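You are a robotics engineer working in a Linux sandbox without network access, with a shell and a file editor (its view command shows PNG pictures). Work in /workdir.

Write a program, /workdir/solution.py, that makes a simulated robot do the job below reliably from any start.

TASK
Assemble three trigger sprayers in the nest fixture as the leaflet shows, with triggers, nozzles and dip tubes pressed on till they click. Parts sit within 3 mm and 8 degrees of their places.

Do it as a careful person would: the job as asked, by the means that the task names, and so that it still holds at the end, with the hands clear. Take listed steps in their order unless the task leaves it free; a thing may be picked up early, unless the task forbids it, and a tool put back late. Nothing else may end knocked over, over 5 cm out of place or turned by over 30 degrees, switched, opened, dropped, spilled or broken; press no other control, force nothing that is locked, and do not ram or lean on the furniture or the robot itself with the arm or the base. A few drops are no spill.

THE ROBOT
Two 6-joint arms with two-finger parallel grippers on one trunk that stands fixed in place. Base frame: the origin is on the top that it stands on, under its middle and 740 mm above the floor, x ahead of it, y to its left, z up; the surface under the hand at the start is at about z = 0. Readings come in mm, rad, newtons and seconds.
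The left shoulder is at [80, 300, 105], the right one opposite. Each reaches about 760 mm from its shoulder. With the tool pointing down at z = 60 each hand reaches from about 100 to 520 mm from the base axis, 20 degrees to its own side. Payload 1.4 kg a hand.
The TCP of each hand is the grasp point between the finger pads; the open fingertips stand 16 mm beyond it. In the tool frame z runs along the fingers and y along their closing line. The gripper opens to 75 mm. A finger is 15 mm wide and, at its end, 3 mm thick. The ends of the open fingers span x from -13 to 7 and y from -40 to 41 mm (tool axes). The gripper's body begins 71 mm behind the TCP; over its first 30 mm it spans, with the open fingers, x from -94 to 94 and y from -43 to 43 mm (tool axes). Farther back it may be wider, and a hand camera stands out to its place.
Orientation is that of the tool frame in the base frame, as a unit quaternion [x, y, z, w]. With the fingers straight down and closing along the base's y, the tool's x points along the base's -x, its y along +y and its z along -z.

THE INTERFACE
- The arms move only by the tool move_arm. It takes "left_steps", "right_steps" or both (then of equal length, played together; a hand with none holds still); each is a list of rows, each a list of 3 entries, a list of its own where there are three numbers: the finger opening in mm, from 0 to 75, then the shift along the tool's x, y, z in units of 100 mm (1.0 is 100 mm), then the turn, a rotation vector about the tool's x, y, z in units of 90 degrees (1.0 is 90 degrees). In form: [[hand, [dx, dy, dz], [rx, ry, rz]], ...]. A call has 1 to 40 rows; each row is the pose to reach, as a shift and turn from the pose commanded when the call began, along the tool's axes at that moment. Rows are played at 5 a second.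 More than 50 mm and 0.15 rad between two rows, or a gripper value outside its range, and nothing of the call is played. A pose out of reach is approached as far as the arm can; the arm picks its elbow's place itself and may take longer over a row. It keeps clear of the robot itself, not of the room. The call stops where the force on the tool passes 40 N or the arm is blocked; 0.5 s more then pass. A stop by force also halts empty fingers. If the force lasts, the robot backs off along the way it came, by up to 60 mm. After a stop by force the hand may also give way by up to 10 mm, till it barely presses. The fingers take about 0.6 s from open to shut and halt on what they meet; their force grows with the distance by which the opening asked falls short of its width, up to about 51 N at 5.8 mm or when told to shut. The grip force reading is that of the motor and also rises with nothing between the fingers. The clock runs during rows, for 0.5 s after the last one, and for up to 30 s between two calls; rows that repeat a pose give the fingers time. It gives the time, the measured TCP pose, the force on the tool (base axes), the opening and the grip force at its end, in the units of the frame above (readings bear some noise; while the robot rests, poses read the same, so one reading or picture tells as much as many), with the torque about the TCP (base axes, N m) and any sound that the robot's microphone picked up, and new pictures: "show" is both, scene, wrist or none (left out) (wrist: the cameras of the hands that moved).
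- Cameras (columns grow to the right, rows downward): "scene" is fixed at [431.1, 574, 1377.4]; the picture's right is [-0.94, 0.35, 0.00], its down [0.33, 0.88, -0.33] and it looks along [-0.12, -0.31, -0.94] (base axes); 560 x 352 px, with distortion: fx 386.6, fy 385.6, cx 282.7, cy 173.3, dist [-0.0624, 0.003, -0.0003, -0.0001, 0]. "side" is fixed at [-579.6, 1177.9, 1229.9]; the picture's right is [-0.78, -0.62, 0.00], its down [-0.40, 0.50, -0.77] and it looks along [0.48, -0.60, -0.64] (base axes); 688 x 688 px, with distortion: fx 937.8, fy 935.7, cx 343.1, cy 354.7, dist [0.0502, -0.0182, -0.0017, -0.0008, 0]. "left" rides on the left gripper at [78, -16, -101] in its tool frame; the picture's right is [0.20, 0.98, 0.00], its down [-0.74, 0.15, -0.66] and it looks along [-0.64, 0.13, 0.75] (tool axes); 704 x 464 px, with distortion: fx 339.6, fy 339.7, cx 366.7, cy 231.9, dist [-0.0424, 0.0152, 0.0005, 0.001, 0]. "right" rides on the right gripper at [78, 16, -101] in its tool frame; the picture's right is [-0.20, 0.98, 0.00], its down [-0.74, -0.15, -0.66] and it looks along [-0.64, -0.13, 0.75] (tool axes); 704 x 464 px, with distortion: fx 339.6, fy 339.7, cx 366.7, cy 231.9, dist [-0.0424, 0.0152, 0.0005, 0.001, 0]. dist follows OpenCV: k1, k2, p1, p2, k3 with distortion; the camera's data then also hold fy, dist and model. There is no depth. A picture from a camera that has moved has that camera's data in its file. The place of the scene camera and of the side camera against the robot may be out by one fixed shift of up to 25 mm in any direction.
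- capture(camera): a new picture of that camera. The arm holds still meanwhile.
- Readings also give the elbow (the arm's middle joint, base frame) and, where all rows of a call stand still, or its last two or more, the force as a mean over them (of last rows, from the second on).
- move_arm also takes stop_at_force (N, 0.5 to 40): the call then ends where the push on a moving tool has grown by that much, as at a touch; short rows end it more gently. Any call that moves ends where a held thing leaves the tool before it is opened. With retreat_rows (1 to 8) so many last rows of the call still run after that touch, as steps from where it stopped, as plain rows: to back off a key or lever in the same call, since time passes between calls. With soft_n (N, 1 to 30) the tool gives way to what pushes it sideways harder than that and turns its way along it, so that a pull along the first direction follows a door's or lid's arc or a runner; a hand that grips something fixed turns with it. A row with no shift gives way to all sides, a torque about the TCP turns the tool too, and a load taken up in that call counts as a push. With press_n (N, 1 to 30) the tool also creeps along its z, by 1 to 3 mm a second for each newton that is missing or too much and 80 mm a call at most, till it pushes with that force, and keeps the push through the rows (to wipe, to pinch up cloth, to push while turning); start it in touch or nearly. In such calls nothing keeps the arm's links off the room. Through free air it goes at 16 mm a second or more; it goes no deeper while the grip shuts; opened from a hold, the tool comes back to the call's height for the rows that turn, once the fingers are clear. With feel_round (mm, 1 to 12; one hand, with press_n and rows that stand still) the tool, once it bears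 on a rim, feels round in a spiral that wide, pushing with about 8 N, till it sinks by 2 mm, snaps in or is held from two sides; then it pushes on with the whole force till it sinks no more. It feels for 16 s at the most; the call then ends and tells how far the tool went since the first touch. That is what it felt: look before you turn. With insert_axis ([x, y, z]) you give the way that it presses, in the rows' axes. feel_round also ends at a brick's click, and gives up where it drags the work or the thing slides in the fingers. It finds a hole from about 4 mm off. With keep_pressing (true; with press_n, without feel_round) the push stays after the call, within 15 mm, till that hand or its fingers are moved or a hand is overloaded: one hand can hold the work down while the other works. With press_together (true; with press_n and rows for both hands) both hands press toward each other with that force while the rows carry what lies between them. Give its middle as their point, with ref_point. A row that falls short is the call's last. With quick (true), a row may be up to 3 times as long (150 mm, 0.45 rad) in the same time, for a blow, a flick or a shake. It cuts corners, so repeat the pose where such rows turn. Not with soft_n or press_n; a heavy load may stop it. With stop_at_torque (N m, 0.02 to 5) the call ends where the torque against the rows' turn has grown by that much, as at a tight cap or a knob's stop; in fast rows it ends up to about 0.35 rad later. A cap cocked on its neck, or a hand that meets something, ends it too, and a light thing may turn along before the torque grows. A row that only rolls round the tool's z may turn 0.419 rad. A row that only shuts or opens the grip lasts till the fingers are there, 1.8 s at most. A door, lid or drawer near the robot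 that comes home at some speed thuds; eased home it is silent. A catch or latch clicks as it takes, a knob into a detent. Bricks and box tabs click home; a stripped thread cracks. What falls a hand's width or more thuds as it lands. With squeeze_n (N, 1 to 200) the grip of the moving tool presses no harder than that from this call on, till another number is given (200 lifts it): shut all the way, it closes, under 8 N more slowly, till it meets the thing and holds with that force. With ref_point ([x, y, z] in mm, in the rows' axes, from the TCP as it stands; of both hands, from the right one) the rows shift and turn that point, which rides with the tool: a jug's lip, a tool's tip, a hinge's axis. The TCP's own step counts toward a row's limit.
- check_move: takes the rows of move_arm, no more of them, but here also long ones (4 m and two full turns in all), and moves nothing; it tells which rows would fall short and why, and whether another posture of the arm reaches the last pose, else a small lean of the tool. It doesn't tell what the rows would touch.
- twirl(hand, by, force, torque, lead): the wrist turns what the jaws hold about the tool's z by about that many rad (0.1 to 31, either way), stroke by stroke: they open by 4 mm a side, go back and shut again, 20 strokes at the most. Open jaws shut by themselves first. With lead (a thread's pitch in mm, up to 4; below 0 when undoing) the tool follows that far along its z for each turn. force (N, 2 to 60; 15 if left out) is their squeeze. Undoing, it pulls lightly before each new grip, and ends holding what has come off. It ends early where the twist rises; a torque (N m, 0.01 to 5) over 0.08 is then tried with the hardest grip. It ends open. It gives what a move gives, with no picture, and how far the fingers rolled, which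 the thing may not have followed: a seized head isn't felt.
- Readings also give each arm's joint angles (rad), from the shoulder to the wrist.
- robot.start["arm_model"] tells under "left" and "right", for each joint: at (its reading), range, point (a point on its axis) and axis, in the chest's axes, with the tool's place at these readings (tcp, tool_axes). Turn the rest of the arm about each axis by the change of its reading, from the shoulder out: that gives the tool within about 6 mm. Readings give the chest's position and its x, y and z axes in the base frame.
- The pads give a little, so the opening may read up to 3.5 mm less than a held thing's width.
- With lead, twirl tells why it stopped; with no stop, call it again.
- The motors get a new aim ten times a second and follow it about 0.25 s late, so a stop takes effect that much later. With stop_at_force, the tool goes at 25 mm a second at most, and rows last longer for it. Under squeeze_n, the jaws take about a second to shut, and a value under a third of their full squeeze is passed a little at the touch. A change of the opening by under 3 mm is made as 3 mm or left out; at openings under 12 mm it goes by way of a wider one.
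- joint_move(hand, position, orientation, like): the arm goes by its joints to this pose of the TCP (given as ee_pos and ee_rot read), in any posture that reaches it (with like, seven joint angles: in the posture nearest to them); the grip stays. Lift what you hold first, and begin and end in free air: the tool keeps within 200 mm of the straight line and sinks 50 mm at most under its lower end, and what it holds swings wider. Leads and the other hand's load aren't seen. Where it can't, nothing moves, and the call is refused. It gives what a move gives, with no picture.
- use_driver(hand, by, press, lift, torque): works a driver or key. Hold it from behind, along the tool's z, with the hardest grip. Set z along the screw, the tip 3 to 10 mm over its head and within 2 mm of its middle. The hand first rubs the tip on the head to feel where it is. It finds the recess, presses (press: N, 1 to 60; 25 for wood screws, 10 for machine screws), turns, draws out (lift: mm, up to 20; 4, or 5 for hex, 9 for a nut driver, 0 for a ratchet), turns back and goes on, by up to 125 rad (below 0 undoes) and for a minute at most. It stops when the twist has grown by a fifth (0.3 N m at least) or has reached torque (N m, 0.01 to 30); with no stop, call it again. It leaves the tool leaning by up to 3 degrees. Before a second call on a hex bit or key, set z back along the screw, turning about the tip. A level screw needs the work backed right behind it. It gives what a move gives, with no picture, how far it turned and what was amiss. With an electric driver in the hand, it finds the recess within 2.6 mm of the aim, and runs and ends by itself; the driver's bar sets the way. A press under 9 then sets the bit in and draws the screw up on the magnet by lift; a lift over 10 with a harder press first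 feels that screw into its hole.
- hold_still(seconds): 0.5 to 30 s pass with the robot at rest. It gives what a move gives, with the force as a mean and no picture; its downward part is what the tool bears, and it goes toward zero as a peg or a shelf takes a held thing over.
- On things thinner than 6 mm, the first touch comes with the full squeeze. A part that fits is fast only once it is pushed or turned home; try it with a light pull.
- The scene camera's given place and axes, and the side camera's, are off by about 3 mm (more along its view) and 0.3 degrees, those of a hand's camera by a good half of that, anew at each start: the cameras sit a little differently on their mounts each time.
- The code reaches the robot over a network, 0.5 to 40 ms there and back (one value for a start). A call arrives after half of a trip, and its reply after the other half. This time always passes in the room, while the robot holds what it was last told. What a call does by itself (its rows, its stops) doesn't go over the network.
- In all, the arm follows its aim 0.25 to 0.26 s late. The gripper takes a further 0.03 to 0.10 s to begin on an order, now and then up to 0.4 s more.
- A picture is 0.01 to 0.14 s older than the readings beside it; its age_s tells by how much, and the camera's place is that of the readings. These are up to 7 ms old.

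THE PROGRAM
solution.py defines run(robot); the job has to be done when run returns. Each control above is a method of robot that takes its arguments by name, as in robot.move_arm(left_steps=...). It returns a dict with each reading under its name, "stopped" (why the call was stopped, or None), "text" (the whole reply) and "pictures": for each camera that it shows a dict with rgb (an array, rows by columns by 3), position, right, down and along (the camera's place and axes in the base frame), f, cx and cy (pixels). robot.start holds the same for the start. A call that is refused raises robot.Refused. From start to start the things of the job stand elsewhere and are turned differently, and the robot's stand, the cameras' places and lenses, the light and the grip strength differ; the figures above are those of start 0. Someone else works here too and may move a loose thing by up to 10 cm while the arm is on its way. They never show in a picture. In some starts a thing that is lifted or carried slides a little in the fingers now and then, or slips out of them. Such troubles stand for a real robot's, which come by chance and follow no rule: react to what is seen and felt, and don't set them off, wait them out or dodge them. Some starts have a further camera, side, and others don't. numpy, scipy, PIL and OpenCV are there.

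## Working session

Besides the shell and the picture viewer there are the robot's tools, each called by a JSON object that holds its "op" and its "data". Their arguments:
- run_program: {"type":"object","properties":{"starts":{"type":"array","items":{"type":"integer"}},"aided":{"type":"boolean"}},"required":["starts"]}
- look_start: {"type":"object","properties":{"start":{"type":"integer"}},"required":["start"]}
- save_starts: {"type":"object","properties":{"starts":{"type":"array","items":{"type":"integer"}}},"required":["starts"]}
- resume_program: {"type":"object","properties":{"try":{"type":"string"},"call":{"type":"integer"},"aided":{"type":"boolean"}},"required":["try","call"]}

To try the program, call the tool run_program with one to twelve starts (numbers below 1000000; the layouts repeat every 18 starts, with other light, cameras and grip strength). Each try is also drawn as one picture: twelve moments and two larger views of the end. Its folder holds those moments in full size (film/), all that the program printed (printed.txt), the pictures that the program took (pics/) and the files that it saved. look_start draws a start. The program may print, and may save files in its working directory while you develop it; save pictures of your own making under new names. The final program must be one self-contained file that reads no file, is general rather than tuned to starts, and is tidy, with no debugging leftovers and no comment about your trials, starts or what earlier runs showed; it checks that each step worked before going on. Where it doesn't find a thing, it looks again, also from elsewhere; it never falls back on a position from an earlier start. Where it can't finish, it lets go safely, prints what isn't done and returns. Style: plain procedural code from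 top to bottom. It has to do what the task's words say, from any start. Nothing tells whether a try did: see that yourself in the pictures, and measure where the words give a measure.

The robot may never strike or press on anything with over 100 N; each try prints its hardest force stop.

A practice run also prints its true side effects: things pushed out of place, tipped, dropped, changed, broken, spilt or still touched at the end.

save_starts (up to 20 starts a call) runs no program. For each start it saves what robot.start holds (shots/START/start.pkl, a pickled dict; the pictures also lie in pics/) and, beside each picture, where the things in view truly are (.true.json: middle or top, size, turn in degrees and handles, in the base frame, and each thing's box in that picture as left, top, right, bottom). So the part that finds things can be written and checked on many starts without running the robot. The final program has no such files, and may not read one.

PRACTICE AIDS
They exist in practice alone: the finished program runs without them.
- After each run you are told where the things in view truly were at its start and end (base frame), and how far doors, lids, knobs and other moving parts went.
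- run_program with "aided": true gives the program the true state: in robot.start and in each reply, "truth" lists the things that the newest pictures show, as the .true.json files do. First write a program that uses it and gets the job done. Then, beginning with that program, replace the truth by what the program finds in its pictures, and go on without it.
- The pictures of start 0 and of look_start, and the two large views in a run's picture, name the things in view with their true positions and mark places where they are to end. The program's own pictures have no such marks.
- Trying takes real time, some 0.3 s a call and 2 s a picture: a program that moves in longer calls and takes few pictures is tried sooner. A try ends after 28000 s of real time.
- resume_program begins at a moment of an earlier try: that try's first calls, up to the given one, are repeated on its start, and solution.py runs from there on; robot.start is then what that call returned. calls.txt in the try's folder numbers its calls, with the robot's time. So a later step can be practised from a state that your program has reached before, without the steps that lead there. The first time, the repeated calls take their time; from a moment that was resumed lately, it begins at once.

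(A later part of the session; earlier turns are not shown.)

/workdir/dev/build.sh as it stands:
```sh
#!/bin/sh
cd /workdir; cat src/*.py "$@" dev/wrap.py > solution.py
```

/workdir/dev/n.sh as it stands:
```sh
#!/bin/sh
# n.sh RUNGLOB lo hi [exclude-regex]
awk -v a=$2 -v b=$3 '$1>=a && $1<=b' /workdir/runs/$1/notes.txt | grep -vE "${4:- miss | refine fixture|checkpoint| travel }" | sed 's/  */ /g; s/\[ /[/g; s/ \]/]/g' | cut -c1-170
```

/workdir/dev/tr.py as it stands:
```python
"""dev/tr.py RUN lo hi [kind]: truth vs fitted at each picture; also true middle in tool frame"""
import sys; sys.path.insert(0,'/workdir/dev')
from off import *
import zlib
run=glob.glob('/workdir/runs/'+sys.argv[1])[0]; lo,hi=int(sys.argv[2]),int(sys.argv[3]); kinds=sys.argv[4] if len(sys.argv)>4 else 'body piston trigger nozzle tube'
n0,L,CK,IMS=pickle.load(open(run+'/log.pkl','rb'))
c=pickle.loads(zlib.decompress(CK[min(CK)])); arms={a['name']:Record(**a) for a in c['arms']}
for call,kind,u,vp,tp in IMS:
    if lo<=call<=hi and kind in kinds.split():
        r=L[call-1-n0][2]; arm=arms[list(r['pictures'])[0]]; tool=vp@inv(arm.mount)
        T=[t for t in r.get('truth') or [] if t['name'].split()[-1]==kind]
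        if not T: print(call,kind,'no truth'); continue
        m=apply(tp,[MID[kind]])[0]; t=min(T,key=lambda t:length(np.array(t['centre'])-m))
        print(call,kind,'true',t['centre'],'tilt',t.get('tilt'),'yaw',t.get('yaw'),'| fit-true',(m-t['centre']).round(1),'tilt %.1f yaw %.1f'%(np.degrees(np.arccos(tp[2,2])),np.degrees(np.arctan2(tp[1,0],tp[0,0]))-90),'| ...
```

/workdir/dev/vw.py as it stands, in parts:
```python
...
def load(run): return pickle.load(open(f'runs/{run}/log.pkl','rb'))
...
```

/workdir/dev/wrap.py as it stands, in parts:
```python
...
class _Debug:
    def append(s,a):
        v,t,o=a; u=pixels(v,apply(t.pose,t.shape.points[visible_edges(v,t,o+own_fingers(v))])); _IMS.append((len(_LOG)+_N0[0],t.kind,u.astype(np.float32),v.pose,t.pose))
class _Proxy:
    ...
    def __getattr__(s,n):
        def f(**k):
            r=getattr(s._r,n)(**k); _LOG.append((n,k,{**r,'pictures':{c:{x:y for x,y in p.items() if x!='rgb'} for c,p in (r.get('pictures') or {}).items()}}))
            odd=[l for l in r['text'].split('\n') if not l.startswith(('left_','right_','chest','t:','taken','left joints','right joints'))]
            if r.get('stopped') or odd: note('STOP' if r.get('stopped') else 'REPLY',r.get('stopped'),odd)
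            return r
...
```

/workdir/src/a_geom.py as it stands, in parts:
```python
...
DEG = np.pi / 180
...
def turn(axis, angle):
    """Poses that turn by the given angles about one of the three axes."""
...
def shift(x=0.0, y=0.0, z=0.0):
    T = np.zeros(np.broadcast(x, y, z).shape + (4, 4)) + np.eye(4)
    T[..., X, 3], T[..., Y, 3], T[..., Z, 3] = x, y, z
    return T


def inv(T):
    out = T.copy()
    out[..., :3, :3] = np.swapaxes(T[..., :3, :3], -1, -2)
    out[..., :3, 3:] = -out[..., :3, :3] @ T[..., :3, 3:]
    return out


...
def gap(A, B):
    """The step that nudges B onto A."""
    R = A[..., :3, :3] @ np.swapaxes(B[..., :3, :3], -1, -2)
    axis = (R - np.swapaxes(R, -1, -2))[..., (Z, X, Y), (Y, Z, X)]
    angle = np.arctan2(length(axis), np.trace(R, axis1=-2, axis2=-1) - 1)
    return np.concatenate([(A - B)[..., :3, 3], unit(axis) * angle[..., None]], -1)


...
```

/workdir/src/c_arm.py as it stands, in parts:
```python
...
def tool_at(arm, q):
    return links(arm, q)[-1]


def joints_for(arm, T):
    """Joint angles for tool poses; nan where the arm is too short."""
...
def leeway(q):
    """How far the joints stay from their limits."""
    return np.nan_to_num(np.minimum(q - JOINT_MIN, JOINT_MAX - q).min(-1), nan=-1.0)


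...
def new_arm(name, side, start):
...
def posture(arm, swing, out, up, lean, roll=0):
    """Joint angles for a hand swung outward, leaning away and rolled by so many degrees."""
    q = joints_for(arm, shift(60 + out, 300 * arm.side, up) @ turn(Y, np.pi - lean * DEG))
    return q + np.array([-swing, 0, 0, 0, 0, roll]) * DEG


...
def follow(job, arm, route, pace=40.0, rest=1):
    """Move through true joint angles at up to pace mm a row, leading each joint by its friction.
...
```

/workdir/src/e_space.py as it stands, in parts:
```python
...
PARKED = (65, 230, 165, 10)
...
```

```bash
cd /workdir && sed -i "s/'left joints','right joints'))/'left joints','right joints','stops so far'))/" dev/wrap.py && python3 dev/tr.py 018_start20 320 560 body | cut -c1-105; dev/n.sh 018_start20 446 476 " miss |checkpoint| travel |refine|closing|belief|grip|so far" | cut -c1-140
```

```text
329 body true [421.0, 200.0, 51.0] tilt 0 yaw -90.0 | fit-true [-0.2 -0.2 -0.1] tilt 1.4 yaw -90.7 | in t
331 body true [421.0, 200.0, 51.0] tilt 0 yaw -90.0 | fit-true [ 0.1 -0.1 -0.3] tilt 1.3 yaw -90.6 | in t
348 body true [421.0, 200.0, 51.0] tilt 0 yaw -90.0 | fit-true [-0.1 -0.9  0.4] tilt 1.6 yaw -90.8 | in t
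361 body true [421.0, 285.0, 51.0] tilt 0 yaw -90.0 | fit-true [-0.  -0.8  0.1] tilt 1.7 yaw -90.8 | in t
363 body true [421.0, 285.0, 51.0] tilt 0 yaw -90.0 | fit-true [-0.2 -0.8  0.3] tilt 1.8 yaw -91.0 | in t
375 body true [421.0, 285.0, 51.0] tilt 0 yaw -90.0 | fit-true [-0.4 -0.7  0.3] tilt 2.4 yaw -90.6 | in t
388 body true [421.0, 200.0, 51.0] tilt 0 yaw -90.0 | fit-true [-0.6 -0.9  0.6] tilt 1.5 yaw -90.8 | in t
390 body true [421.0, 200.0, 51.0] tilt 0 yaw -90.0 | fit-true [-0.8 -1.   0.7] tilt 1.6 yaw -90.7 | in t
402 body true [422.0, 200.0, 51.0] tilt 0 yaw -90.0 | fit-true [-1.7 -0.9  1. ] tilt 1.3 yaw -90.7 | in t
415 body true [421.0, 285.0, 51.0] tilt 0 yaw -90.0 | fit-true [ 0.5 -0.9  0.8] tilt 1.6 yaw -90.3 | in t
417 body true [421.0, 285.0, 51.0] tilt 0 yaw -90.0 | fit-true [-0.6 -1.   0.7] tilt 1.5 yaw -90.2 | in t
431 body true [421.0, 285.0, 51.0] tilt 1 yaw -90.0 | fit-true [-0.6 -0.8  0.1] tilt 1.4 yaw -90.6 | in t
444 body true [422.0, 200.0, 51.0] tilt 0 yaw -90.0 | fit-true [-2.3 -0.5  0.8] tilt 2.1 yaw -88.5 | in t
446 body true [422.0, 200.0, 51.0] tilt 0 yaw -90.0 | fit-true [-1.7 -0.5  0.8] tilt 2.4 yaw -87.6 | in t
461 body true [422.0, 200.0, 51.0] tilt 0 yaw -91.0 | fit-true [-1.4 -1.2  0.9] tilt 2.2 yaw -89.9 | in t
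463 body true [422.0, 200.0, 51.0] tilt 0 yaw -91.0 | fit-true [-1.5 -1.   0.8] tilt 2.6 yaw -90.9 | in t
497 body true [421.0, 200.0, 51.0] tilt 0 yaw -91.0 | fit-true [ 1.  -0.5  0.7] tilt 3.0 yaw -91.5 | in t
499 body true [421.0, 200.0, 51.0] tilt 0 yaw -91.0 | fit-true [ 3.6 -0.6  0.8] tilt 3.4 yaw -91.3 | in t
506 body true [422.0, 200.0, 51.0] tilt 0 yaw -90.0 | fit-true [ 4.8 -0.6  0.7] tilt 3.7 yaw -89.8 | in t
508 body true [422.0, 200.0, 51.0] tilt 0 yaw -90.0 | fit-true [ 5.  -0.3  0.7] tilt 3.7 yaw -89.2 | in t
515 body true [422.0, 200.0, 51.0] tilt 0 yaw -90.0 | fit-true [5.4 0.1 0.8] tilt 3.8 yaw -89.5 | in tool
517 body true [422.0, 200.0, 51.0] tilt 0 yaw -90.0 | fit-true [ 6.2 -0.   0.6] tilt 4.2 yaw -89.2 | in t
521 body true [422.0, 200.0, 51.0] tilt 1 yaw -90.0 | fit-true [4.8 0.  0.8] tilt 4.1 yaw -89.0 | in tool
523 body true [422.0, 200.0, 51.0] tilt 1 yaw -90.0 | fit-true [ 6.6 -0.1  0.8] tilt 4.5 yaw -89.2 | in t
527 body true [422.0, 200.0, 51.0] tilt 1 yaw -90.0 | fit-true [ 6.6 -0.2  0.8] tilt 4.6 yaw -89.3 | in t
529 body true [422.0, 200.0, 51.0] tilt 1 yaw -90.0 | fit-true [ 6.6 -0.5  0.7] tilt 4.9 yaw -88.8 | in t
533 body true [422.0, 199.0, 51.0] tilt 1 yaw -90.0 | fit-true [6.2 0.4 0.7] tilt 5.3 yaw -89.1 | in tool
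535 body true [422.0, 199.0, 51.0] tilt 1 yaw -90.0 | fit-true [4.2 0.5 0.8] tilt 6.7 yaw -88.9 | in tool
540 body true [422.0, 200.0, 51.0] tilt 1 yaw -90.0 | fit-true [ 4.2 -0.5  0.5] tilt 10.2 yaw -89.6 | in 
542 body true [422.0, 199.0, 51.0] tilt 1 yaw -90.0 | fit-true [ 4.2  0.1 -0.3] tilt 16.7 yaw -89.7 | in 
546 body true [422.0, 199.0, 51.0] tilt 1 yaw -90.0 | fit-true [ 4.3  0.1 -2.8] tilt 28.0 yaw -89.6 | in 
548 body true [423.0, 205.0, 60.0] tilt 13 yaw -90.0 | fit-true [  2.7  -3.6 -12. ] tilt 28.1 yaw -89.3 |
446 held tube 0.61 [0.7 0.1 0.1 -0.5 0.6 -0.5]
446 body [0.8 -0.2 1.2 -0.8 -2.2 2.3]
447 in 10.10 [-8.5 -0.2 0.8] [-1.1 2. -0.5]
448 in 6.73 [-6.6 0.1 0.] [-2.7 -0.1 -1.]
449 in 3.37 [-4.4 -0. 0.4] [-1.9 0.2 -0.4]
450 in 0.00 [0.5 0.6 -0.1] [-1.7 1. 0.]
450 FED tube (0, 0) -0.49 [-1.7 1. 0.]
451 press 5 [-4.5 1.2 -0.3] [1.5 -0.3 0.9 0.1 -0.1 -0.1] 0
452 press 10 [-7.3 1. -1.1] [1. 0.3 1.1 0.1 -0.3 -0.1] 0
453 press 15 [-9.3 -0. 0.7] [0.6 0.9 0.2 0.1 -0.2 0.1] 0
454 press 20 [-15.4 1.8 -1.6] [1.3 -0.2 0.9 -0. -0.3 0.] 0
455 press 25 [-17.8 0.2 -1.] [0.8 0.3 0.5 0. -0.2 0.1] 0
456 press 30 [-19.5 -0.6 -0.3] [0.8 0.2 0.5 -0. -0.2 0.] 0
458 RETRY
461 held tube 0.58 [0.8 0.1 0. -0.2 0.7 -0.]
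461 body [1. -1.3 1.2 -0.7 -2. 0.1]
463 held tube 0.58 [0.7 0.1 0.1 -0.2 0.7 -0.]
463 body [1.2 -1.2 1.2 -0.6 -2.5 -0.9]
464 in 10.10 [-7.1 -0.3 1.4] [-1.6 0. 1.1]
465 in 6.73 [-4.2 0.3 1.5] [-1.6 0.3 -1.1]
466 in 3.37 [-0.8 0. 2.] [-2.4 1.3 -1.]
467 in 0.00 [0.3 -0.1 0.3] [-3.8 0.8 0.7]
467 FED tube (0, 0) -0.27 [-3.8 0.8 0.7]
468 press 5 [-4.6 0.4 -0.] [1.4 0.1 1.7 -0.1 0.1 0.] 0
469 press 10 [-7.2 0.4 -0.4] [0.8 0.4 0.2 0.1 -0.1 0.] 0
470 press 15 [-13.9 0.7 -2.3] [1.3 0.6 1.2 -0. -0.2 0.1] 0
471 press 20 [-14.3 -0.2 -2.1] [0.6 0.1 0.5 -0.1 -0.2 0.1] 0
472 press 25 [-17.1 -1.8 -0.6] [0.9 0.6 0.6 -0. -0.2 0.1] 0
473 press 30 [-21.2 0.3 -1.2] [0.8 -0. 0.5 0. -0.2 0.] 0
475 RETRY
476 PUT ASIDE
```

```bash
cd /workdir && python3 dev/ov.py '018_start20' "348,402,446,463,499,508" 3 480 body
```

```text
(no output)
```

View /workdir/view/a.png

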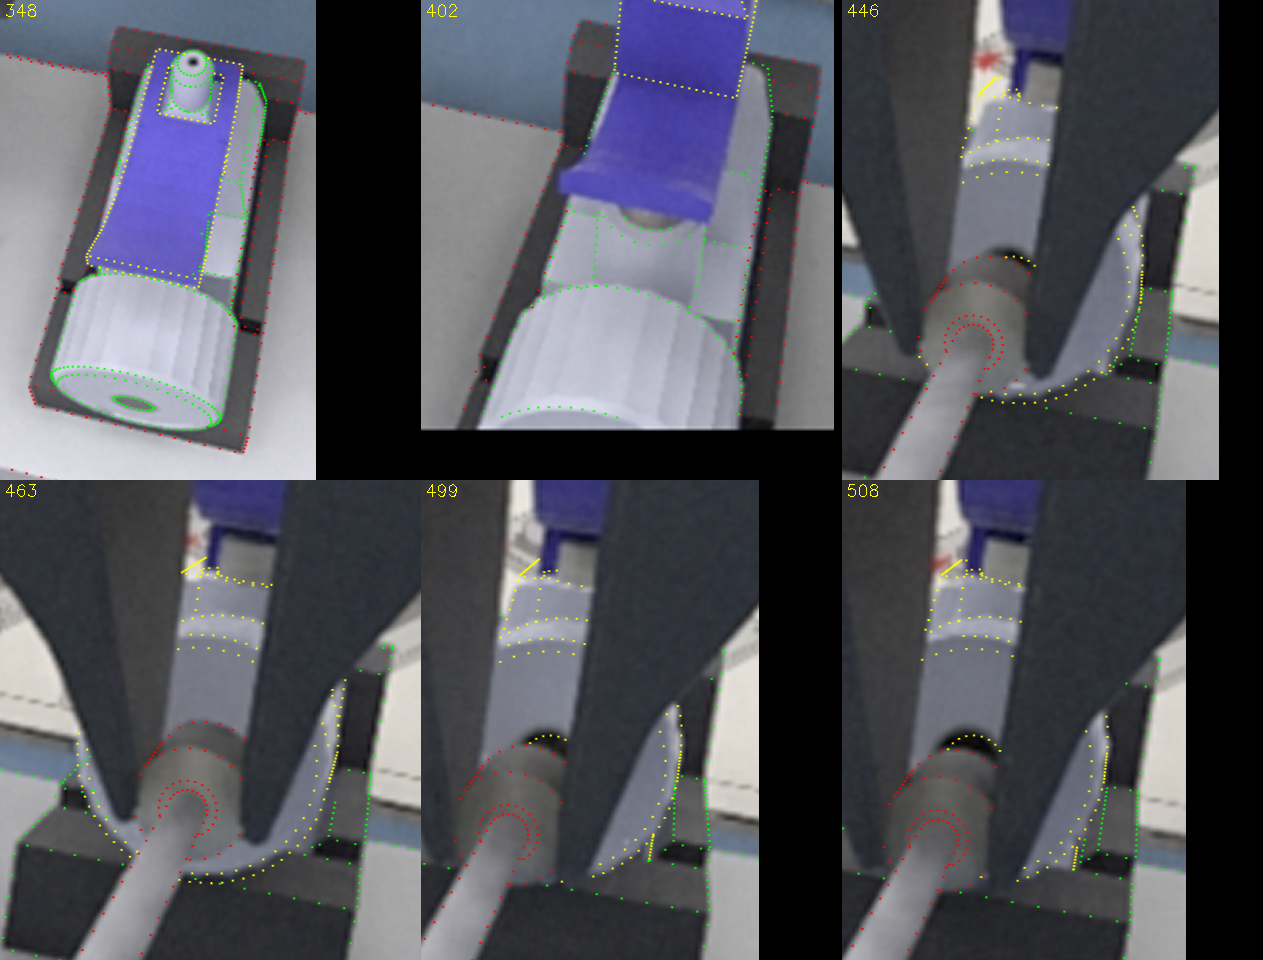

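```bash
cd /workdir && grep -h STOP runs/018_start2[01]/notes.txt | cut -c1-200 | head -3; X=" miss |checkpoint| travel |refine|closing|belief|so far| in | body |RETRY"; dev/n.sh 018_start21 400 600 "$X" | cut -c1-110 | grep -vE "press (5|10) "; echo; dev/n.sh 018_start22 780 850 "$X" | cut -c1-110
```

```text
457 STOP stopped in row 4 (left hand): the arm was blocked (hand on something outside); the commanded pose is now the measured one ['stops so far: 1', 'stopped in row 4 (left hand): the arm was blocke
474 STOP stopped in row 5 (left hand): the arm was blocked (hand on something outside); the commanded pose is now the measured one ['stops so far: 2', 'stopped in row 5 (left hand): the arm was blocke
438 STOP stopped in row 4 (left hand): the arm was blocked (hand on something outside); the commanded pose is now the measured one ['stops so far: 1', 'stopped in row 4 (left hand): the arm was blocke
405 grip tube [0.2 0. -0.4 -0. 0. -0.1] 10.40 11.80 [-0.3 0.5 -0.1]
406 held tube 0.58 [-0.6 0.1 -0.5 -0.1 0.2 -0.]
409 held tube 0.55 [0.6 -0.1 -2.1 -0.3 1. -0.3]
411 held tube 0.57 [-0.4 -0.1 -0.7 -0. 0.3 -0.]
414 FED tube (0, 0) 7.00 [-9. 1.1 7.8]
417 held tube 0.62 [-0.4 -0. -0.8 -0.1 0.3 -0.]
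419 held tube 0.59 [0.7 -0.2 -2.1 -0.2 1. -0.3]
422 FED tube (0, 0) 6.51 [-9. 1.2 7.7]
425 held tube 0.56 [-0.4 -0. -0.7 0. 0.2 -0.]
427 held tube 0.53 [-0.3 0. -0.5 -0. 0.3 0.]
431 FED tube (1.4, 0) 0.71 [-2. 0.5 -1.5]
434 press 15 [-10.7 0.8 -2.3] [1. 0. 0.8 0. -0.3 0.1] 0
435 press 20 [-13.8 0.8 -1.5] [0.7 0.1 0.8 0.1 -0.3 -0.] 0
436 press 25 [-20.8 1.9 -1.6] [1.6 0.1 1.1 0. -0.4 0.1] 0
437 press 30 [-24.2 0.8 -2.2] [0.8 0.4 0.7 -0.1 -0.1 0.1] 0
443 result tube 0.76 [-0.2 0.1 0. -0. 0. 0.7]
443 PLAN tube [289.1 433.5 20.4] left 6.97 False
452 grip tube [0.4 0.6 -0.4 -0.2 0. -0.1] 10.40 11.80 [0. -0.5 -0.2]
453 held tube 0.60 [-0.4 -0.1 -0.6 0.3 -0.3 0.4]
456 held tube 0.60 [-0.1 0. -0.6 0.2 -0.1 0.3]
458 held tube 0.61 [-0.2 -0. -0.5 0.3 -0.2 0.3]
462 FED tube (0, 0) 0.96 [-2.5 1. -0.6]
465 press 15 [-12.3 2. -1.1] [0.9 0.2 0.7 0. -0.2 0.1] 0
466 press 20 [-14.1 0.4 -0.5] [0.6 0.2 0.9 0.1 -0.2 0.1] 0
467 press 25 [-19.6 2. -1.3] [0.9 0.2 0.5 0. -0.1 0.1] 0
468 press 30 [-23. 0.8 -0.6] [1. 0.6 0.4 0. -0.2 0.2] 0
469 press 35 [-28.4 2.4 -1.9] [1. -0.2 0.9 0. -0.2 0.] 0
474 held tube 0.56 [-0.2 0. -0.4 0.2 -0.1 0.3]
476 held tube 0.57 [-0.1 -0. -0.5 0.2 -0.1 0.3]
480 FED tube (0, 0) -1.66 [-2.9 1. 0.2]
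483 press 15 [-11.8 -2.2 0.2] [0.5 0.1 0.4 0. -0.1 0.] 0
484 press 20 [-15.7 -2.3 0.1] [0.9 0.7 0.7 0. -0.2 0.1] 0
485 press 25 [-21.6 0.1 -1.1] [1. 0.2 0.6 -0. -0.2 0.1] 0
486 press 30 [-25.3 -0.2 -0.5] [0.9 0.2 0.4 0. -0.2 0.] 0
489 PUT ASIDE
492 held tube 0.58 [0.1 -0.1 -1. 0.1 0.1 0.1]
498 PLAN tube [210.6 50.8 6.9] left 4.65 False
507 grip tube [0.3 -0.3 -0.2 0. 0. 0.1] 10.40 11.80 [-0.9 1.5 -0.1]
508 held tube 0.63 [-0.2 0.1 -0.9 -0.4 0.4 -0.5]
511 held tube 0.54 [-0.5 0.1 -0.6 -0.3 0.2 -0.3]
513 held tube 0.53 [-0.4 0.1 -0.5 -0.3 0.2 -0.3]
517 FED tube (0, 0) 3.20 [-5.6 0.9 3.2]
520 press 15 [-11.3 -0.2 0.2] [1.1 0.3 0.6 0.1 -0.3 0.1] 0
521 press 20 [-15. 1.1 -1.1] [0.8 0.2 0.9 0.1 -0.1 0.1] 0
522 press 25 [-17.4 0.1 -1.8] [1.6 0.7 0.6 0.1 -0.4 0.3] 1
527 result tube 0.73 [0.1 0. -0. -0. -0.2 0.7]
527 PLAN tube [289. 337.6 20.3] left 25.14 True
536 grip tube [-0.4 0.5 -0.2 -0.1 -0. -0.1] 10.40 11.80 [0. -0.3 0.2]
537 held tube 0.68 [-0.3 -0.1 -0.3 0.1 0. 0.5]
540 held tube 0.66 [-0.1 -0. 0. 0.1 1.2 0.1]
546 PLAN tube [170.5 30.3 6.9] left 5.13 False
555 grip tube [-0.8 0.2 0.2 -0.1 -0.1 0.] 10.40 11.80 [0.1 0.2 0.5]
556 held tube 0.60 [-0.2 0. -0.7 -0.3 0.4 -0.4]
559 held tube 0.58 [-0.6 0. -0.3 -0.2 0. -0.2]
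561 held tube 0.57 [-0.5 0.1 -0.3 -0.2 0.2 -0.3]
565 FED tube (0, 0) 5.85 [-5.9 0.3 1.1]
568 held tube 0.56 [-0.5 0. -0.3 -0.2 0.1 -0.2]
570 held tube 0.55 [-0.5 0.1 -0.2 -0.2 0.2 -0.2]
574 FED tube (0, 0) 0.73 [-1.3 2.1 0.2]
577 press 15 [-12. 2.7 -1.7] [0.9 0.3 0.8 0. -0.2 0.2] 0
578 press 20 [-16.1 1.8 -1.5] [1.6 0.8 0.1 0.1 -0.1 0.3] 0
579 press 25 [-18. 0.8 -1.9] [1.3 0.4 0.9 -0.1 -0.3 0.2] 1
584 result tube 0.73 [0.1 -0. -0. 0. 0.3 0.7]

786 grip tube [-0.1 0.7 0.2 -0.1 0.1 -0.1] 10.40 11.80 [-0. -0.5 -0.]
787 held tube 0.53 [-1.8 0.1 0.7 0.1 0.6 0.1]
790 held tube 0.52 [0.4 -0.2 -1.8 -0. 1. -0.]
792 held tube 0.51 [-0.5 -0.1 -0.8 0.4 -0.5 0.6]
795 FED tube (0, 0) 7.98 [-7.1 3.1 7.1]
798 held tube 0.52 [0.3 -0.2 -1.8 -0. 0.8 -0.1]
800 held tube 0.54 [0.5 -0.2 -1.8 -0.1 1. -0.1]
804 FED tube (0, 0) 2.14 [-5.7 1.2 4.1]
805 press 5 [-7.2 -1.4 5.] [1.1 0.5 0.5 -0.2 0.1 0.] 0
806 press 10 [-10.2 1.1 2.7] [0.6 -0.3 0.6 -0. -0.1 0.] 0
807 press 15 [-14.4 1.9 2.8] [0.9 -0.5 0.4 0. -0. 0.1] 0
808 REPLY None ['heard: snap']
808 press 20 [-16.2 -1.2 0.8] [1.4 0.5 0.7 -0.1 -0.3 0.2] 1
813 result tube 0.76 [0.5 0.1 0.1 -0. 0.6 0.9]
813 PLAN tube [287.7 432.9 20.5] left 7.26 False
822 grip tube [0.1 0.4 0.1 0. 0.1 -0.1] 10.40 11.80 [0.2 -0.3 -0.1]
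823 held tube 0.59 [0. -0.2 0.2 0.5 -0.1 0.7]
826 held tube 0.54 [0.2 -0.1 0. 0.3 0. 0.6]
828 held tube 0.50 [0.4 0. 0.4 0.4 0.2 0.5]
832 FED tube (0, 0) 0.51 [-3.2 1.8 -1.4]
833 press 5 [-5.8 3. -0.7] [0.9 -0.3 0. 0. -0. 0.1] 0
834 press 10 [-6.5 -0.5 0.7] [0.5 -0.1 0.7 -0.1 -0.1 0.1] 0
835 press 15 [-10.9 -0.8 0.5] [1.2 0.3 -0.1 -0.1 -0.2 0.2] 0
836 press 20 [-15.6 0. -1.] [1.3 0.6 0.7 -0.1 -0.2 0.2] 0
837 REPLY None ['heard: snap']
837 press 25 [-21.2 -1.2 -0.7] [1.4 0.4 0.8 0. -0.2 0.] 1
838 REPLY None ['heard: pop']
842 result tube 0.73 [-2. 0.8 0.2 0.1 -1.3 0.3]
```

```bash
cd /workdir && dev/n.sh 018_start22 255 450 " miss |checkpoint| travel |refine|closing|belief|so far| in | body |press|held" | cut -c1-110; python3 dev/tr.py 018_start22 285 450 trigger | cut -c1-100 | awk 'NR%2==1'
```

```text
258 result piston 0.57 [0. -0. -0.5 0.4 -0.4 0.]
258 PLAN trigger [268.4 -151.7 10.3] left 4.82 False
267 grip trigger [0.4 -0.4 -0.2 0.1 0. -0.1] 15.80 16.70 [-0.1 -0.1 0.4]
282 FED trigger (0, 0) 1.16 [0. 1.2 0.5]
284 REPLY None ['heard: snap']
289 result trigger 0.75 [-0.1 0.4 -0.2 0.1 0.2 0.6]
289 PLAN trigger [82.6 39.4 4.6] left 20.44 True
294 FAILED PICK True
295 PLAN trigger [81.6 39.4 4.6] right 20.82 True
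298 FORGET trigger [100.7 39. 0.]
298 candidate trigger [84. 32. 8.] 1 0.81
298 PLAN trigger [83.6 36.7 9.6] left 34.07 True
308 grip trigger [-2.3 1.3 0.9 -0.4 -0.6 0.1] 13.40 12.30 [0.1 0.4 3.]
318 PLAN trigger [244.5 40.1 8.3] left 8.56 False
320 FORGET trigger [233. 35.3 0.]
320 candidate trigger [243. 29. 8.] 1 0.83
320 PLAN trigger [247.1 33.6 8.3] right 37.95 True
330 grip trigger [0.7 -0.3 -0.5 0. 0.1 0.] 11.80 12.30 [0.3 0.3 -0.1]
340 PLAN trigger [128.4 52.6 8.3] left 9.31 False
343 FORGET trigger [137.2 61.4 0.]
343 candidate trigger [147. 56. 8.] 1 0.73
343 PLAN trigger [132.5 47.2 8.4] left 9.47 False
352 grip trigger [0. 0.8 0.2 -0.1 0. -0.1] 16.00 16.70 [-0.4 0.2 0.]
367 FED trigger (0, 0) 1.61 [-0.5 0. 3.1]
370 REPLY None ['heard: snap']
375 result trigger 0.65 [0.1 0.2 -0.1 0.6 -0.2 0.4]
375 PLAN trigger [217. -242. 8.7] right 56.84 True
385 grip trigger [0.1 0.2 0.1 -0.1 -0. 0.2] 11.80 12.30 [0.8 -0.5 1.8]
395 PLAN trigger [132.9 41.4 8.3] left 37.32 True
400 REPLY None ["left hand out of reach, approached as far as the arm can: row 2 (row 2: the arm would meet th
400 FAILED PICK False
401 REPLY None ["left hand out of reach, approached as far as the arm can: row 2 (row 2: the arm would meet th
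401 PLAN trigger [133.8 38.9 8.3] left 55.60 True
410 grip trigger [0.9 -0.1 0.4 -0.1 0.1 0.2] 11.50 12.30 [1. -2.2 0.5]
420 PLAN trigger [134.1 42.3 8.3] left 55.61 True
429 grip trigger [0.8 0.5 0.3 -0.1 0.1 0.1] 11.70 12.30 [-0.2 0.6 -0.]
439 PLAN trigger [133.8 41.6 8.3] left 55.61 True
448 grip trigger [0.9 0. 0.4 -0.1 0.2 -0.] 11.70 12.30 [-0.1 0.8 -0.3]
289 trigger true [370.0, 150.0, 76.0] tilt 0 yaw -91.0 | fit-true [-0.4 -0.3  0.4] tilt 0.6 yaw -90.
294 trigger true [99.0, 25.0, 8.0] tilt 90 yaw -160.0 | fit-true [ 1.7 14.1 -0.2] tilt 33.7 yaw 86.1
301 trigger true [98.0, 25.0, 8.0] tilt 90 yaw -160.0 | fit-true [ 0.2 -1.4  3.6] tilt 84.9 yaw -269
309 trigger true [97.0, 25.0, 9.0] tilt 89 yaw 29.0 | fit-true [-0.7 -4.6  1.2] tilt 89.1 yaw -269.2
320 trigger true [239.0, 18.0, 8.0] tilt 90 yaw 165.0 | fit-true [-4.7 14.  15. ] tilt 89.9 yaw 66.4
326 trigger true [237.0, 17.0, 8.0] tilt 90 yaw 137.0 | fit-true [-0.1  0.1  0.6] tilt 89.9 yaw 17.0
334 trigger true [139.0, 61.0, 48.0] tilt 89 yaw -45.0 | fit-true [-0.5  2.4  1.6] tilt 88.7 yaw -12
345 trigger true [144.0, 55.0, 23.0] tilt 90 yaw -63.0 | fit-true [-0.2 -0.8  0.1] tilt 89.8 yaw -49
353 trigger true [144.0, 54.0, 23.0] tilt 90 yaw -63.0 | fit-true [ 0.8 -1.8  0.8] tilt 90.1 yaw -18
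358 trigger true [370.0, 65.0, 103.0] tilt 1 yaw -90.0 | fit-true [-0.8 -1.2  0.8] tilt 1.2 yaw -90.
378 trigger true [233.0, -252.0, 8.0] tilt 90 yaw 154.0 | fit-true [ 0.1 -0.9  0.8] tilt 89.8 yaw -2
386 trigger true [233.0, -253.0, 9.0] tilt 89 yaw 78.0 | fit-true [0.2 0.9 0.2] tilt 88.6 yaw -260.8
398 trigger true [139.0, 59.0, 8.0] tilt 90 yaw -46.0 | fit-true [ 0.8 -1.5  0.3] tilt 90.0 yaw -156
406 trigger true [139.0, 59.0, 8.0] tilt 90 yaw -46.0 | fit-true [-0.  -1.9  0.9] tilt 89.9 yaw -156
414 trigger true [141.0, 63.0, 34.0] tilt 89 yaw -158.0 | fit-true [-0.2 -2.  -0.2] tilt 90.0 yaw -1
425 trigger true [141.0, 64.0, 8.0] tilt 90 yaw -45.0 | fit-true [ 0.  -1.4  0.9] tilt 89.9 yaw -155
433 trigger true [142.0, 63.0, 33.0] tilt 90 yaw -87.0 | fit-true [-1.  -1.9  0.5] tilt 90.4 yaw -15
444 trigger true [141.0, 62.0, 8.0] tilt 90 yaw -47.0 | fit-true [-0.2 -2.2  1.1] tilt 89.9 yaw -157
```

```bash
cd /workdir && cat > dev/calls.py <<'EOF'
import sys,pickle,glob,numpy as np
n0,L,CK,IMS=pickle.load(open(glob.glob('/workdir/runs/'+sys.argv[1])[0]+'/log.pkl','rb'))
for c in eval('['+sys.argv[2]+']'):
    n,k,r=L[c-1-n0]; h='left' if 'left_steps' in k else 'right'; s=k[h+'_steps']
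    print(c,h[0],len(s),'open %.0f'%s[-1][0],np.round(np.array(s[-1][1])*100,1),np.round(np.array(s[-1][2])*90,1),'->',r.get(h+'_ee_pos'),r.get(h+'_width'),r.get(h+'_mean force',r.get(h+'_wrist_force')),r.get(h+'_ft_torque'),[l for l in r['text'].split('\n') if 'heard' in l or 'reach' in l])
EOF
python3 dev/calls.py 018_start22 "*range(806,812),*range(835,841),*range(290,296)"; python3 dev/calls.py 018_start21 "*range(521,525),*range(578,582)"; grep -h "heard" runs/01*/notes.txt | sed 's/.*heard/heard/' | sort | uniq -c; python3 dev/ov.py '018_start22' "291,-294,813,842" 4 400 "trigger tube"
```

```text
806 l 5 open 0 [-14.9  -2.1   1.9] [-0.2 -3.4 -1.6] -> [329.0, 152.6, 56.1] 10.4 [-10.24, 1.14, 2.66] [-0.04, 0.1, 0.11] []
807 l 5 open 0 [-14.8  -2.    2. ] [-0.2 -3.4 -1.7] -> [329.7, 152.5, 56.5] 10.4 [-14.38, 1.85, 2.84] [-0.02, 0.14, 0.08] []
808 l 5 open 0 [-14.8  -2.    2. ] [-0.2 -3.3 -1.7] -> [331.1, 153.0, 57.4] 10.4 [-16.23, -1.17, 0.78] [-0.01, 0.27, 0.04] ['heard: snap']
809 l 11 open 0 [ 59.   13.8 -17.7] [ 0.2 13.5  6. ] -> [327.0, 151.2, 55.1] 10.4 [-0.3, -1.2, 2.7] [0.02, 0.04, -0.01] []
810 l 2 open 22 [0. 0. 0.] [ 0. -0. -0.] -> [325.3, 150.5, 53.4] 21.4 [1.02, -1.05, 0.78] [-0.01, 0.04, -0.02] []
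811 l 3 open 22 [ -7.7   1.3 -22.6] [-0.3  0.3  0.1] -> [320.7, 148.9, 75.8] 21.4 [0.7, 0.3, -1.1] [-0.01, -0.01, -0.02] []
835 l 5 open 0 [-13.6  -1.6   2.4] [-0.4 -3.2 -1.8] -> [331.8, 66.7, 60.4] 10.2 [-10.88, -0.8, 0.48] [0.04, 0.15, 0.0] []
836 l 5 open 0 [-13.5  -1.6   2.5] [-0.4 -3.1 -1.9] -> [333.0, 67.2, 61.3] 10.2 [-15.62, 0.02, -1.04] [0.04, 0.17, 0.0] []
837 l 5 open 0 [-13.3  -1.5   2.6] [-0.5 -3.1 -1.9] -> [334.5, 67.6, 62.0] 10.2 [-21.17, -1.2, -0.71] [-0.03, 0.13, 0.07] ['heard: snap']
838 l 13 open 0 [ 67.1  17.5 -26.3] [ 1.2 16.5  8.4] -> [324.7, 66.1, 58.9] 10.2 [1.2, -1.4, 1.0] [0.04, -0.01, -0.02] ['heard: pop']
839 l 2 open 22 [ 0. -0.  0.] [ 0.  0. -0.] -> [323.9, 64.7, 58.8] 21.3 [0.35, -0.12, -0.33] [-0.05, 0.0, -0.01] []
840 l 3 open 22 [ -9.7   0.8 -23.2] [-0.3 -0.4 -0.2] -> [319.2, 61.4, 82.0] 21.3 [0.8, -0.2, -1.5] [-0.01, 0.0, -0.04] []
290 l 29 open 75 [ 258.4 -122.4  -51.3] [ -59.8    3.1 -167.7] -> [116.2, 41.5, 93.0] 74.9 [1.0, -1.2, -0.2] [0.0, 0.0, 0.0] []
291 l 1 open 75 [-0.  0. -0.] [0. 0. 0.] -> [116.1, 41.5, 93.0] 74.9 [0.94, -0.83, 0.44] [0.01, -0.04, 0.03] []
292 l 4 open 27 [ 2.6  2.3 50.4] [-0.5 -0.4 -0.6] -> [97.0, 43.2, 49.2] 26.2 [-0.2, 0.1, 1.4] [0.01, -0.03, 0.0] []
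293 l 4 open 27 [10.3  0.  19.6] [0.1 0.3 0.5] -> [94.0, 39.2, 27.5] 26.2 [-0.1, 0.2, 1.2] [-0.01, 0.0, 0.0] []
294 l 1 open 27 [0. 0. 0.] [0. 0. 0.] -> [94.7, 39.6, 27.3] 26.2 [-0.07, 0.18, 0.75] [-0.07, 0.04, 0.01] []
295 l 4 open 27 [-13.8   0.2 -28.5] [-0.7 -0.5 -0.1] -> [95.1, 39.2, 54.7] 26.2 [-0.2, 0.3, -0.7] [-0.03, 0.01, 0.01] []
521 l 5 open 0 [-15.1  -2.5   2.1] [-0.1 -3.5 -1.6] -> [325.6, 143.6, 68.5] 10.4 [-15.0, 1.09, -1.14] [0.01, 0.25, -0.06] []
522 l 5 open 0 [-15.   -2.5   2.1] [-0.2 -3.5 -1.7] -> [327.3, 144.0, 69.2] 10.4 [-17.44, 0.13, -1.81] [0.04, 0.24, -0.02] ['heard: snap']
523 l 14 open 0 [ 75.9  20.5 -27.1] [-0.  18.4  7.1] -> [320.9, 140.9, 65.6] 10.4 [3.2, -1.1, 0.8] [0.03, -0.01, -0.01] []
524 l 2 open 22 [ 0.  0. -0.] [0. 0. 0.] -> [319.1, 141.7, 65.2] 21.4 [1.47, -0.8, -0.03] [0.04, -0.02, -0.02] []
578 l 5 open 0 [-13.5  -1.7   2.5] [-0.4 -3.2 -1.7] -> [323.0, 59.6, 67.0] 10.4 [-16.13, 1.76, -1.53] [-0.02, 0.13, 0.0] []
579 l 5 open 0 [-13.4  -1.6   2.5] [-0.4 -3.2 -1.8] -> [324.5, 60.0, 68.0] 10.4 [-18.03, 0.8, -1.92] [0.02, 0.26, 0.03] ['heard: snap']
580 l 13 open 0 [ 67.9  16.7 -26.8] [ 1.4 17.1  7.8] -> [316.7, 55.8, 65.5] 10.4 [0.5, 2.0, -1.5] [-0.02, -0.02, -0.03] []
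581 l 2 open 22 [ 0. -0.  0.] [ 0. -0. -0.] -> [315.5, 56.4, 65.2] 21.4 [0.34, 0.65, -0.41] [0.02, -0.01, 0.0] []
      2 heard: pop']
      1 heard: snap', 'stops so far: 1']
      1 heard: snap', 'stops so far: 2']
      2 heard: snap', 'stops so far: 3']
     33 heard: snap']
      1 heard: snap, snap']
```

View /workdir/view/a.png

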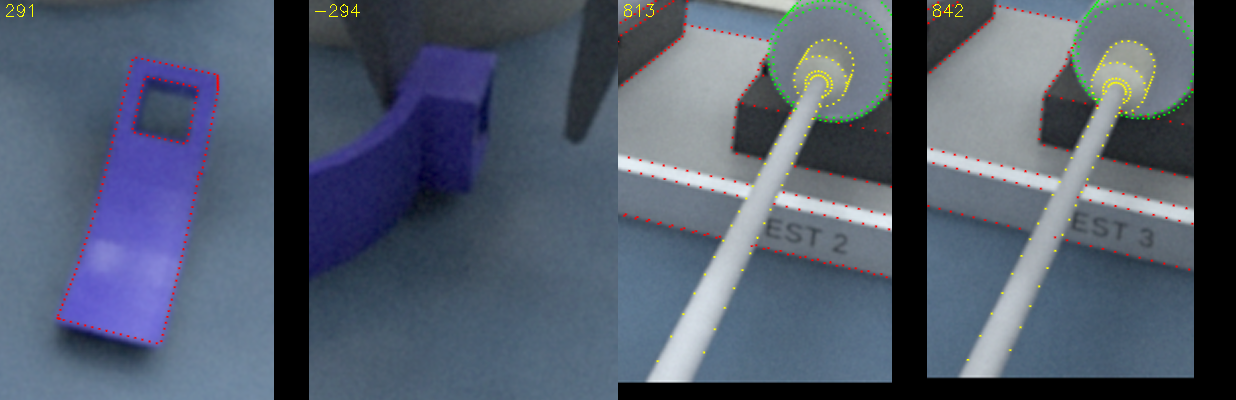

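```bash
cd /workdir && dev/n.sh 018_start22 289 295 "xxx" | cut -c1-140;  dev/n.sh 018_start22 826 840 "refine|held" | cut -c1-140; python3 dev/tr.py 018_start22 291 291; python3 dev/tr.py 018_start22 822 842 | cut -c1-110; grep -B6 pop runs/017*/notes.txt | cut -c1-150
```

```text
289 refine fixture 0.84 629.63 [0. -0.1 -0. -0.1 0. 0.]
289 refine body 0.60 278.10 [0.4 -0.2 0.1 0.2 -0.1 -0.6]
289 body [0.7 -0.8 -0.1 -0.4 -0.6 -1.]
289 refine trigger 0.75 114.51 [-0.1 0.4 -0.2 0.1 0.2 0.6]
289 result trigger 0.75 [-0.1 0.4 -0.2 0.1 0.2 0.6]
289 checkpoint
289 PLAN trigger [82.6 39.4 4.6] left 20.44 True
289 travel left 649 3
290 miss 1077 [2.4 0.1 -1.3] [-2.5 0.4 3.2 -8.3 8.6 12.5] [1. -1.2 -0.2]
291 refine trigger 0.83 113.97 [-1. -0. 0. -0.1 0.1 0.1]
291 belief 0.68
291 travel left 109 1
292 miss 55 [1.2 1.5 0.2] [-3.9 -1.6 1. 4.1 3.3 0.] [-0.2 0.1 1.4]
293 miss 25 [-1.4 -2.7 0.6] [-2.7 -3.5 2.5 -10.9 -16.5 0.4] [-0.1 0.2 1.2]
294 refine trigger 0.17 150.72 [-0.3 0.9 0.5 -0.1 -0. -2.6]
294 FAILED PICK True
295 miss 33 [0.3 -0.8 -0.9] [-0.9 2. 1.6 -5.9 -1.1 0.2] [-0.2 0.3 -0.7]
295 checkpoint
295 PLAN trigger [81.6 39.4 4.6] right 20.82 True
295 travel left 1061 1
826 body [1.6 -0.6 -0.1 -0.2 0.5 0.5]
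827 miss 21 [-0.3 0.1 1.5] [2.3 -5.2 1.2 0.5 3.8 -1.5] [-1.2 2.1 -1.]
828 body [0.7 -1.4 -0.2 -0.4 0.8 -0.2]
829 miss 11 [0.7 -1.6 0.5] [2.8 3.2 -3.9 -2.6 3.2 0.1] [-0.8 0.8 -0.4]
829 in 10.10 [-9.4 -1.6 0.5] [-0.8 0.8 -0.4]
830 miss 4 [-0.6 -0.2 0.2] [3.6 -2. 2.8 -2.2 4.2 -0.3] [-0.8 0.7 1.6]
830 in 6.73 [-7.3 -0.3 0.2] [-0.8 0.7 1.6]
831 miss 5 [-1.2 -0.6 -0.1] [7.2 1.5 -0.4 2.7 7.8 0.3] [-2.6 2.6 0.3]
831 in 3.37 [-4.5 -0.7 -0.2] [-2.6 2.6 0.3]
832 miss 7 [-0.5 0.6 0.4] [0.8 -0.2 -2.1 5.7 0.8 -5.] [-3.2 1.8 -1.4]
832 in 0.00 [-0.5 0.5 0.3] [-3.2 1.8 -1.4]
832 FED tube (0, 0) 0.51 [-3.2 1.8 -1.4]
833 press 5 [-5.8 3. -0.7] [0.9 -0.3 0. 0. -0. 0.1] 0
834 press 10 [-6.5 -0.5 0.7] [0.5 -0.1 0.7 -0.1 -0.1 0.1] 0
835 press 15 [-10.9 -0.8 0.5] [1.2 0.3 -0.1 -0.1 -0.2 0.2] 0
836 press 20 [-15.6 0. -1.] [1.3 0.6 0.7 -0.1 -0.2 0.2] 0
837 REPLY None ['heard: snap']
837 press 25 [-21.2 -1.2 -0.7] [1.4 0.4 0.8 0. -0.2 0.] 1
838 REPLY None ['heard: pop']
838 miss 106 [-3.2 0.9 -0.6] [3.9 -4.3 4. 9.6 -2.6 4.7] [1.2 -1.4 1.]
840 miss 27 [0.6 -3.5 0.8] [2.1 3.8 -6.4 -4.5 -5.9 1.4] [0.8 -0.2 -1.5]
291 trigger true [102.0, 40.0, 7.0] tilt 33 yaw 89.0 | fit-true [-1.  -1.   0.3] tilt 33.7 yaw 88.8 | in tool [29.3 -0.6 81.7] lean 26
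823 tube true [234.0, 433.0, 20.0] tilt 90 yaw -91.0 | fit-true [-0.6 -0.4  0.2] tilt 0.1 yaw -91.0 | in tool 
826 tube true [269.0, 66.0, 44.0] tilt 91 yaw -91.0 | fit-true [ 0.6 -0.9 -0.1] tilt 1.4 yaw -90.4 | in tool [
826 body true [372.0, 64.0, 51.0] tilt 0 yaw -90.0 | fit-true [0.2 0.2 0.1] tilt 0.6 yaw -89.4 | in tool [-52.
828 tube true [281.0, 64.0, 48.0] tilt 90 yaw -89.0 | fit-true [-0.7 -0.5 -0.2] tilt 0.6 yaw -89.4 | in tool [
828 body true [372.0, 64.0, 51.0] tilt 0 yaw -90.0 | fit-true [-0.5 -0.4  0.1] tilt 0.9 yaw -90.1 | in tool [-
842 body true [371.0, 65.0, 51.0] tilt 1 yaw -90.0 | fit-true [-1.8 -0.9  0.1] tilt 1.5 yaw -89.9 | in tool [-
842 tube true [290.0, 65.0, 43.0] tilt 93 yaw -91.0 | fit-true [-0.8 -0.6  1.6] tilt 2.1 yaw -89.7 | in tool [
runs/017_start21/notes.txt-545 press 10 [-9.7  1.1 -0.6] [ 1.   0.5  0.3 -0.1 -0.1  0.2] 0
runs/017_start21/notes.txt-546 press 15 [-13.    0.9  -0.8] [ 1.2  0.5  0.7 -0.  -0.1  0.2] 0
runs/017_start21/notes.txt-547 press 20 [-15.   -0.    0.4] [ 0.4  0.4  0.2  0.1 -0.1  0.1] 0
runs/017_start21/notes.txt-548 press 25 [-18.5  -1.9   0.8] [ 1.2  0.9  0.3  0.  -0.2  0.2] 0
runs/017_start21/notes.txt-549 REPLY None ['heard: snap']
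runs/017_start21/notes.txt-549 press 30 [-23.    0.3   1. ] [ 1.1  0.2  0.6 -0.1 -0.2  0.2] 1
runs/017_start21/notes.txt:550 REPLY None ['heard: pop']
```

```bash
cd /workdir && grep -h "out of reach" runs/01[5-8]*/notes.txt | sed 's/.*REPLY None//' | cut -c1-420 | awk 'NR%6==1' | head -8; grep -l check_move runs/*/solution.py; grep -h "fall short" runs/*/printed.txt | head -5 | cut -c1-500
```

```text
 ["left hand out of reach, approached as far as the arm can: row 2 (row 2: the arm would meet the robot's body; short by 7.0 mm and 0.0 rad)"]
 ["left hand out of reach, approached as far as the arm can: row 6 (row 6: the arm would meet the robot's body; short by 6.0 mm and 0.017 rad)"]
 ['right hand out of reach, approached as far as the arm can: row 9 (row 9: the arm would meet the other arm; short by 3.0 mm and 0.0 rad)']
 ['right hand out of reach, approached as far as the arm can: row 9 (row 9: the arm would meet the other arm; short by 14.0 mm and 0.017 rad)']
 ["left hand out of reach, approached as far as the arm can: row 2 (row 2: the arm would meet the robot's body; short by 4.0 mm and 0.0 rad)"]
runs/016_start21/solution.py
```

```bash
cd /workdir && cat > dev/x_body.py <<'EOF'


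def run(robot):
    import pickle
    job = Record(robot=robot, reply=robot.start, clicks=0,
                 arms=[new_arm("left", 1, robot.start), new_arm("right", -1, robot.start)])
    for arm in job.arms:
        follow(job, arm, [posture(arm, 0, 260, 150, 5), posture(arm, *PARKED)], rest=0)
    arm = job.arms[0]
    follow(job, arm, [posture(arm, -30, 260, 150, 5)])
    rng = np.random.default_rng(int(abs(robot.start["left_ee_pos"][0]) * 10 + robot.start["left_ee_pos"][1] * 1000))
    out = []
    while len(out) < 260:
        other = len(out) % 4 == 3
        centre = np.array([60, -300]) if other else np.zeros(2)
        az = (rng.uniform(10, 110) if other else rng.uniform(-70, 100)) * DEG
        z = rng.choice([15, 20, 30, 45, 70, 100, 130, 160])
        lean, roll, side = rng.uniform(-20, 55), rng.uniform(-110, 110), rng.normal() * 12
        poses = []
        for r in np.arange(234, 40, -6):
            p = centre + r * np.array([np.cos(az), np.sin(az)])
            poses.append(shift(*p, z) @ turn(Z, np.arctan2(p[1] - 300, p[0] - 60)) @ turn(Y, np.pi - lean * DEG) @ turn(X, side * DEG) @ turn(Z, roll * DEG))
        poses = np.array(poses)
        ok = leeway(joints_for(arm, poses)) > 0.03
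        if ok.sum() < 22:
            continue
        poses = poses[ok]
        lead = tool_at(arm, np.linspace(arm.q, joints_for(arm, poses[0]), 7)[1:-1])
        steps = [gap(inv(arm.aim) @ T, np.eye(4)) for T in [*lead, *poses]]
        opening = float(rng.choice([20, 75]))
        try:
            text = robot._r.check_move(left_steps=[[opening, (s[:3] / 100).tolist(), (s[3:] / (90 * DEG)).tolist()] for s in steps])["text"]
        except robot.Refused as e:
            text = "REFUSED " + str(e)
        out.append((poses, opening, other, text))
    pickle.dump(out, open("body.pkl", "wb"))
    print(out[0][3][:600])
EOF
dev/build.sh dev/x_body.py
```

```text
(no output)
```

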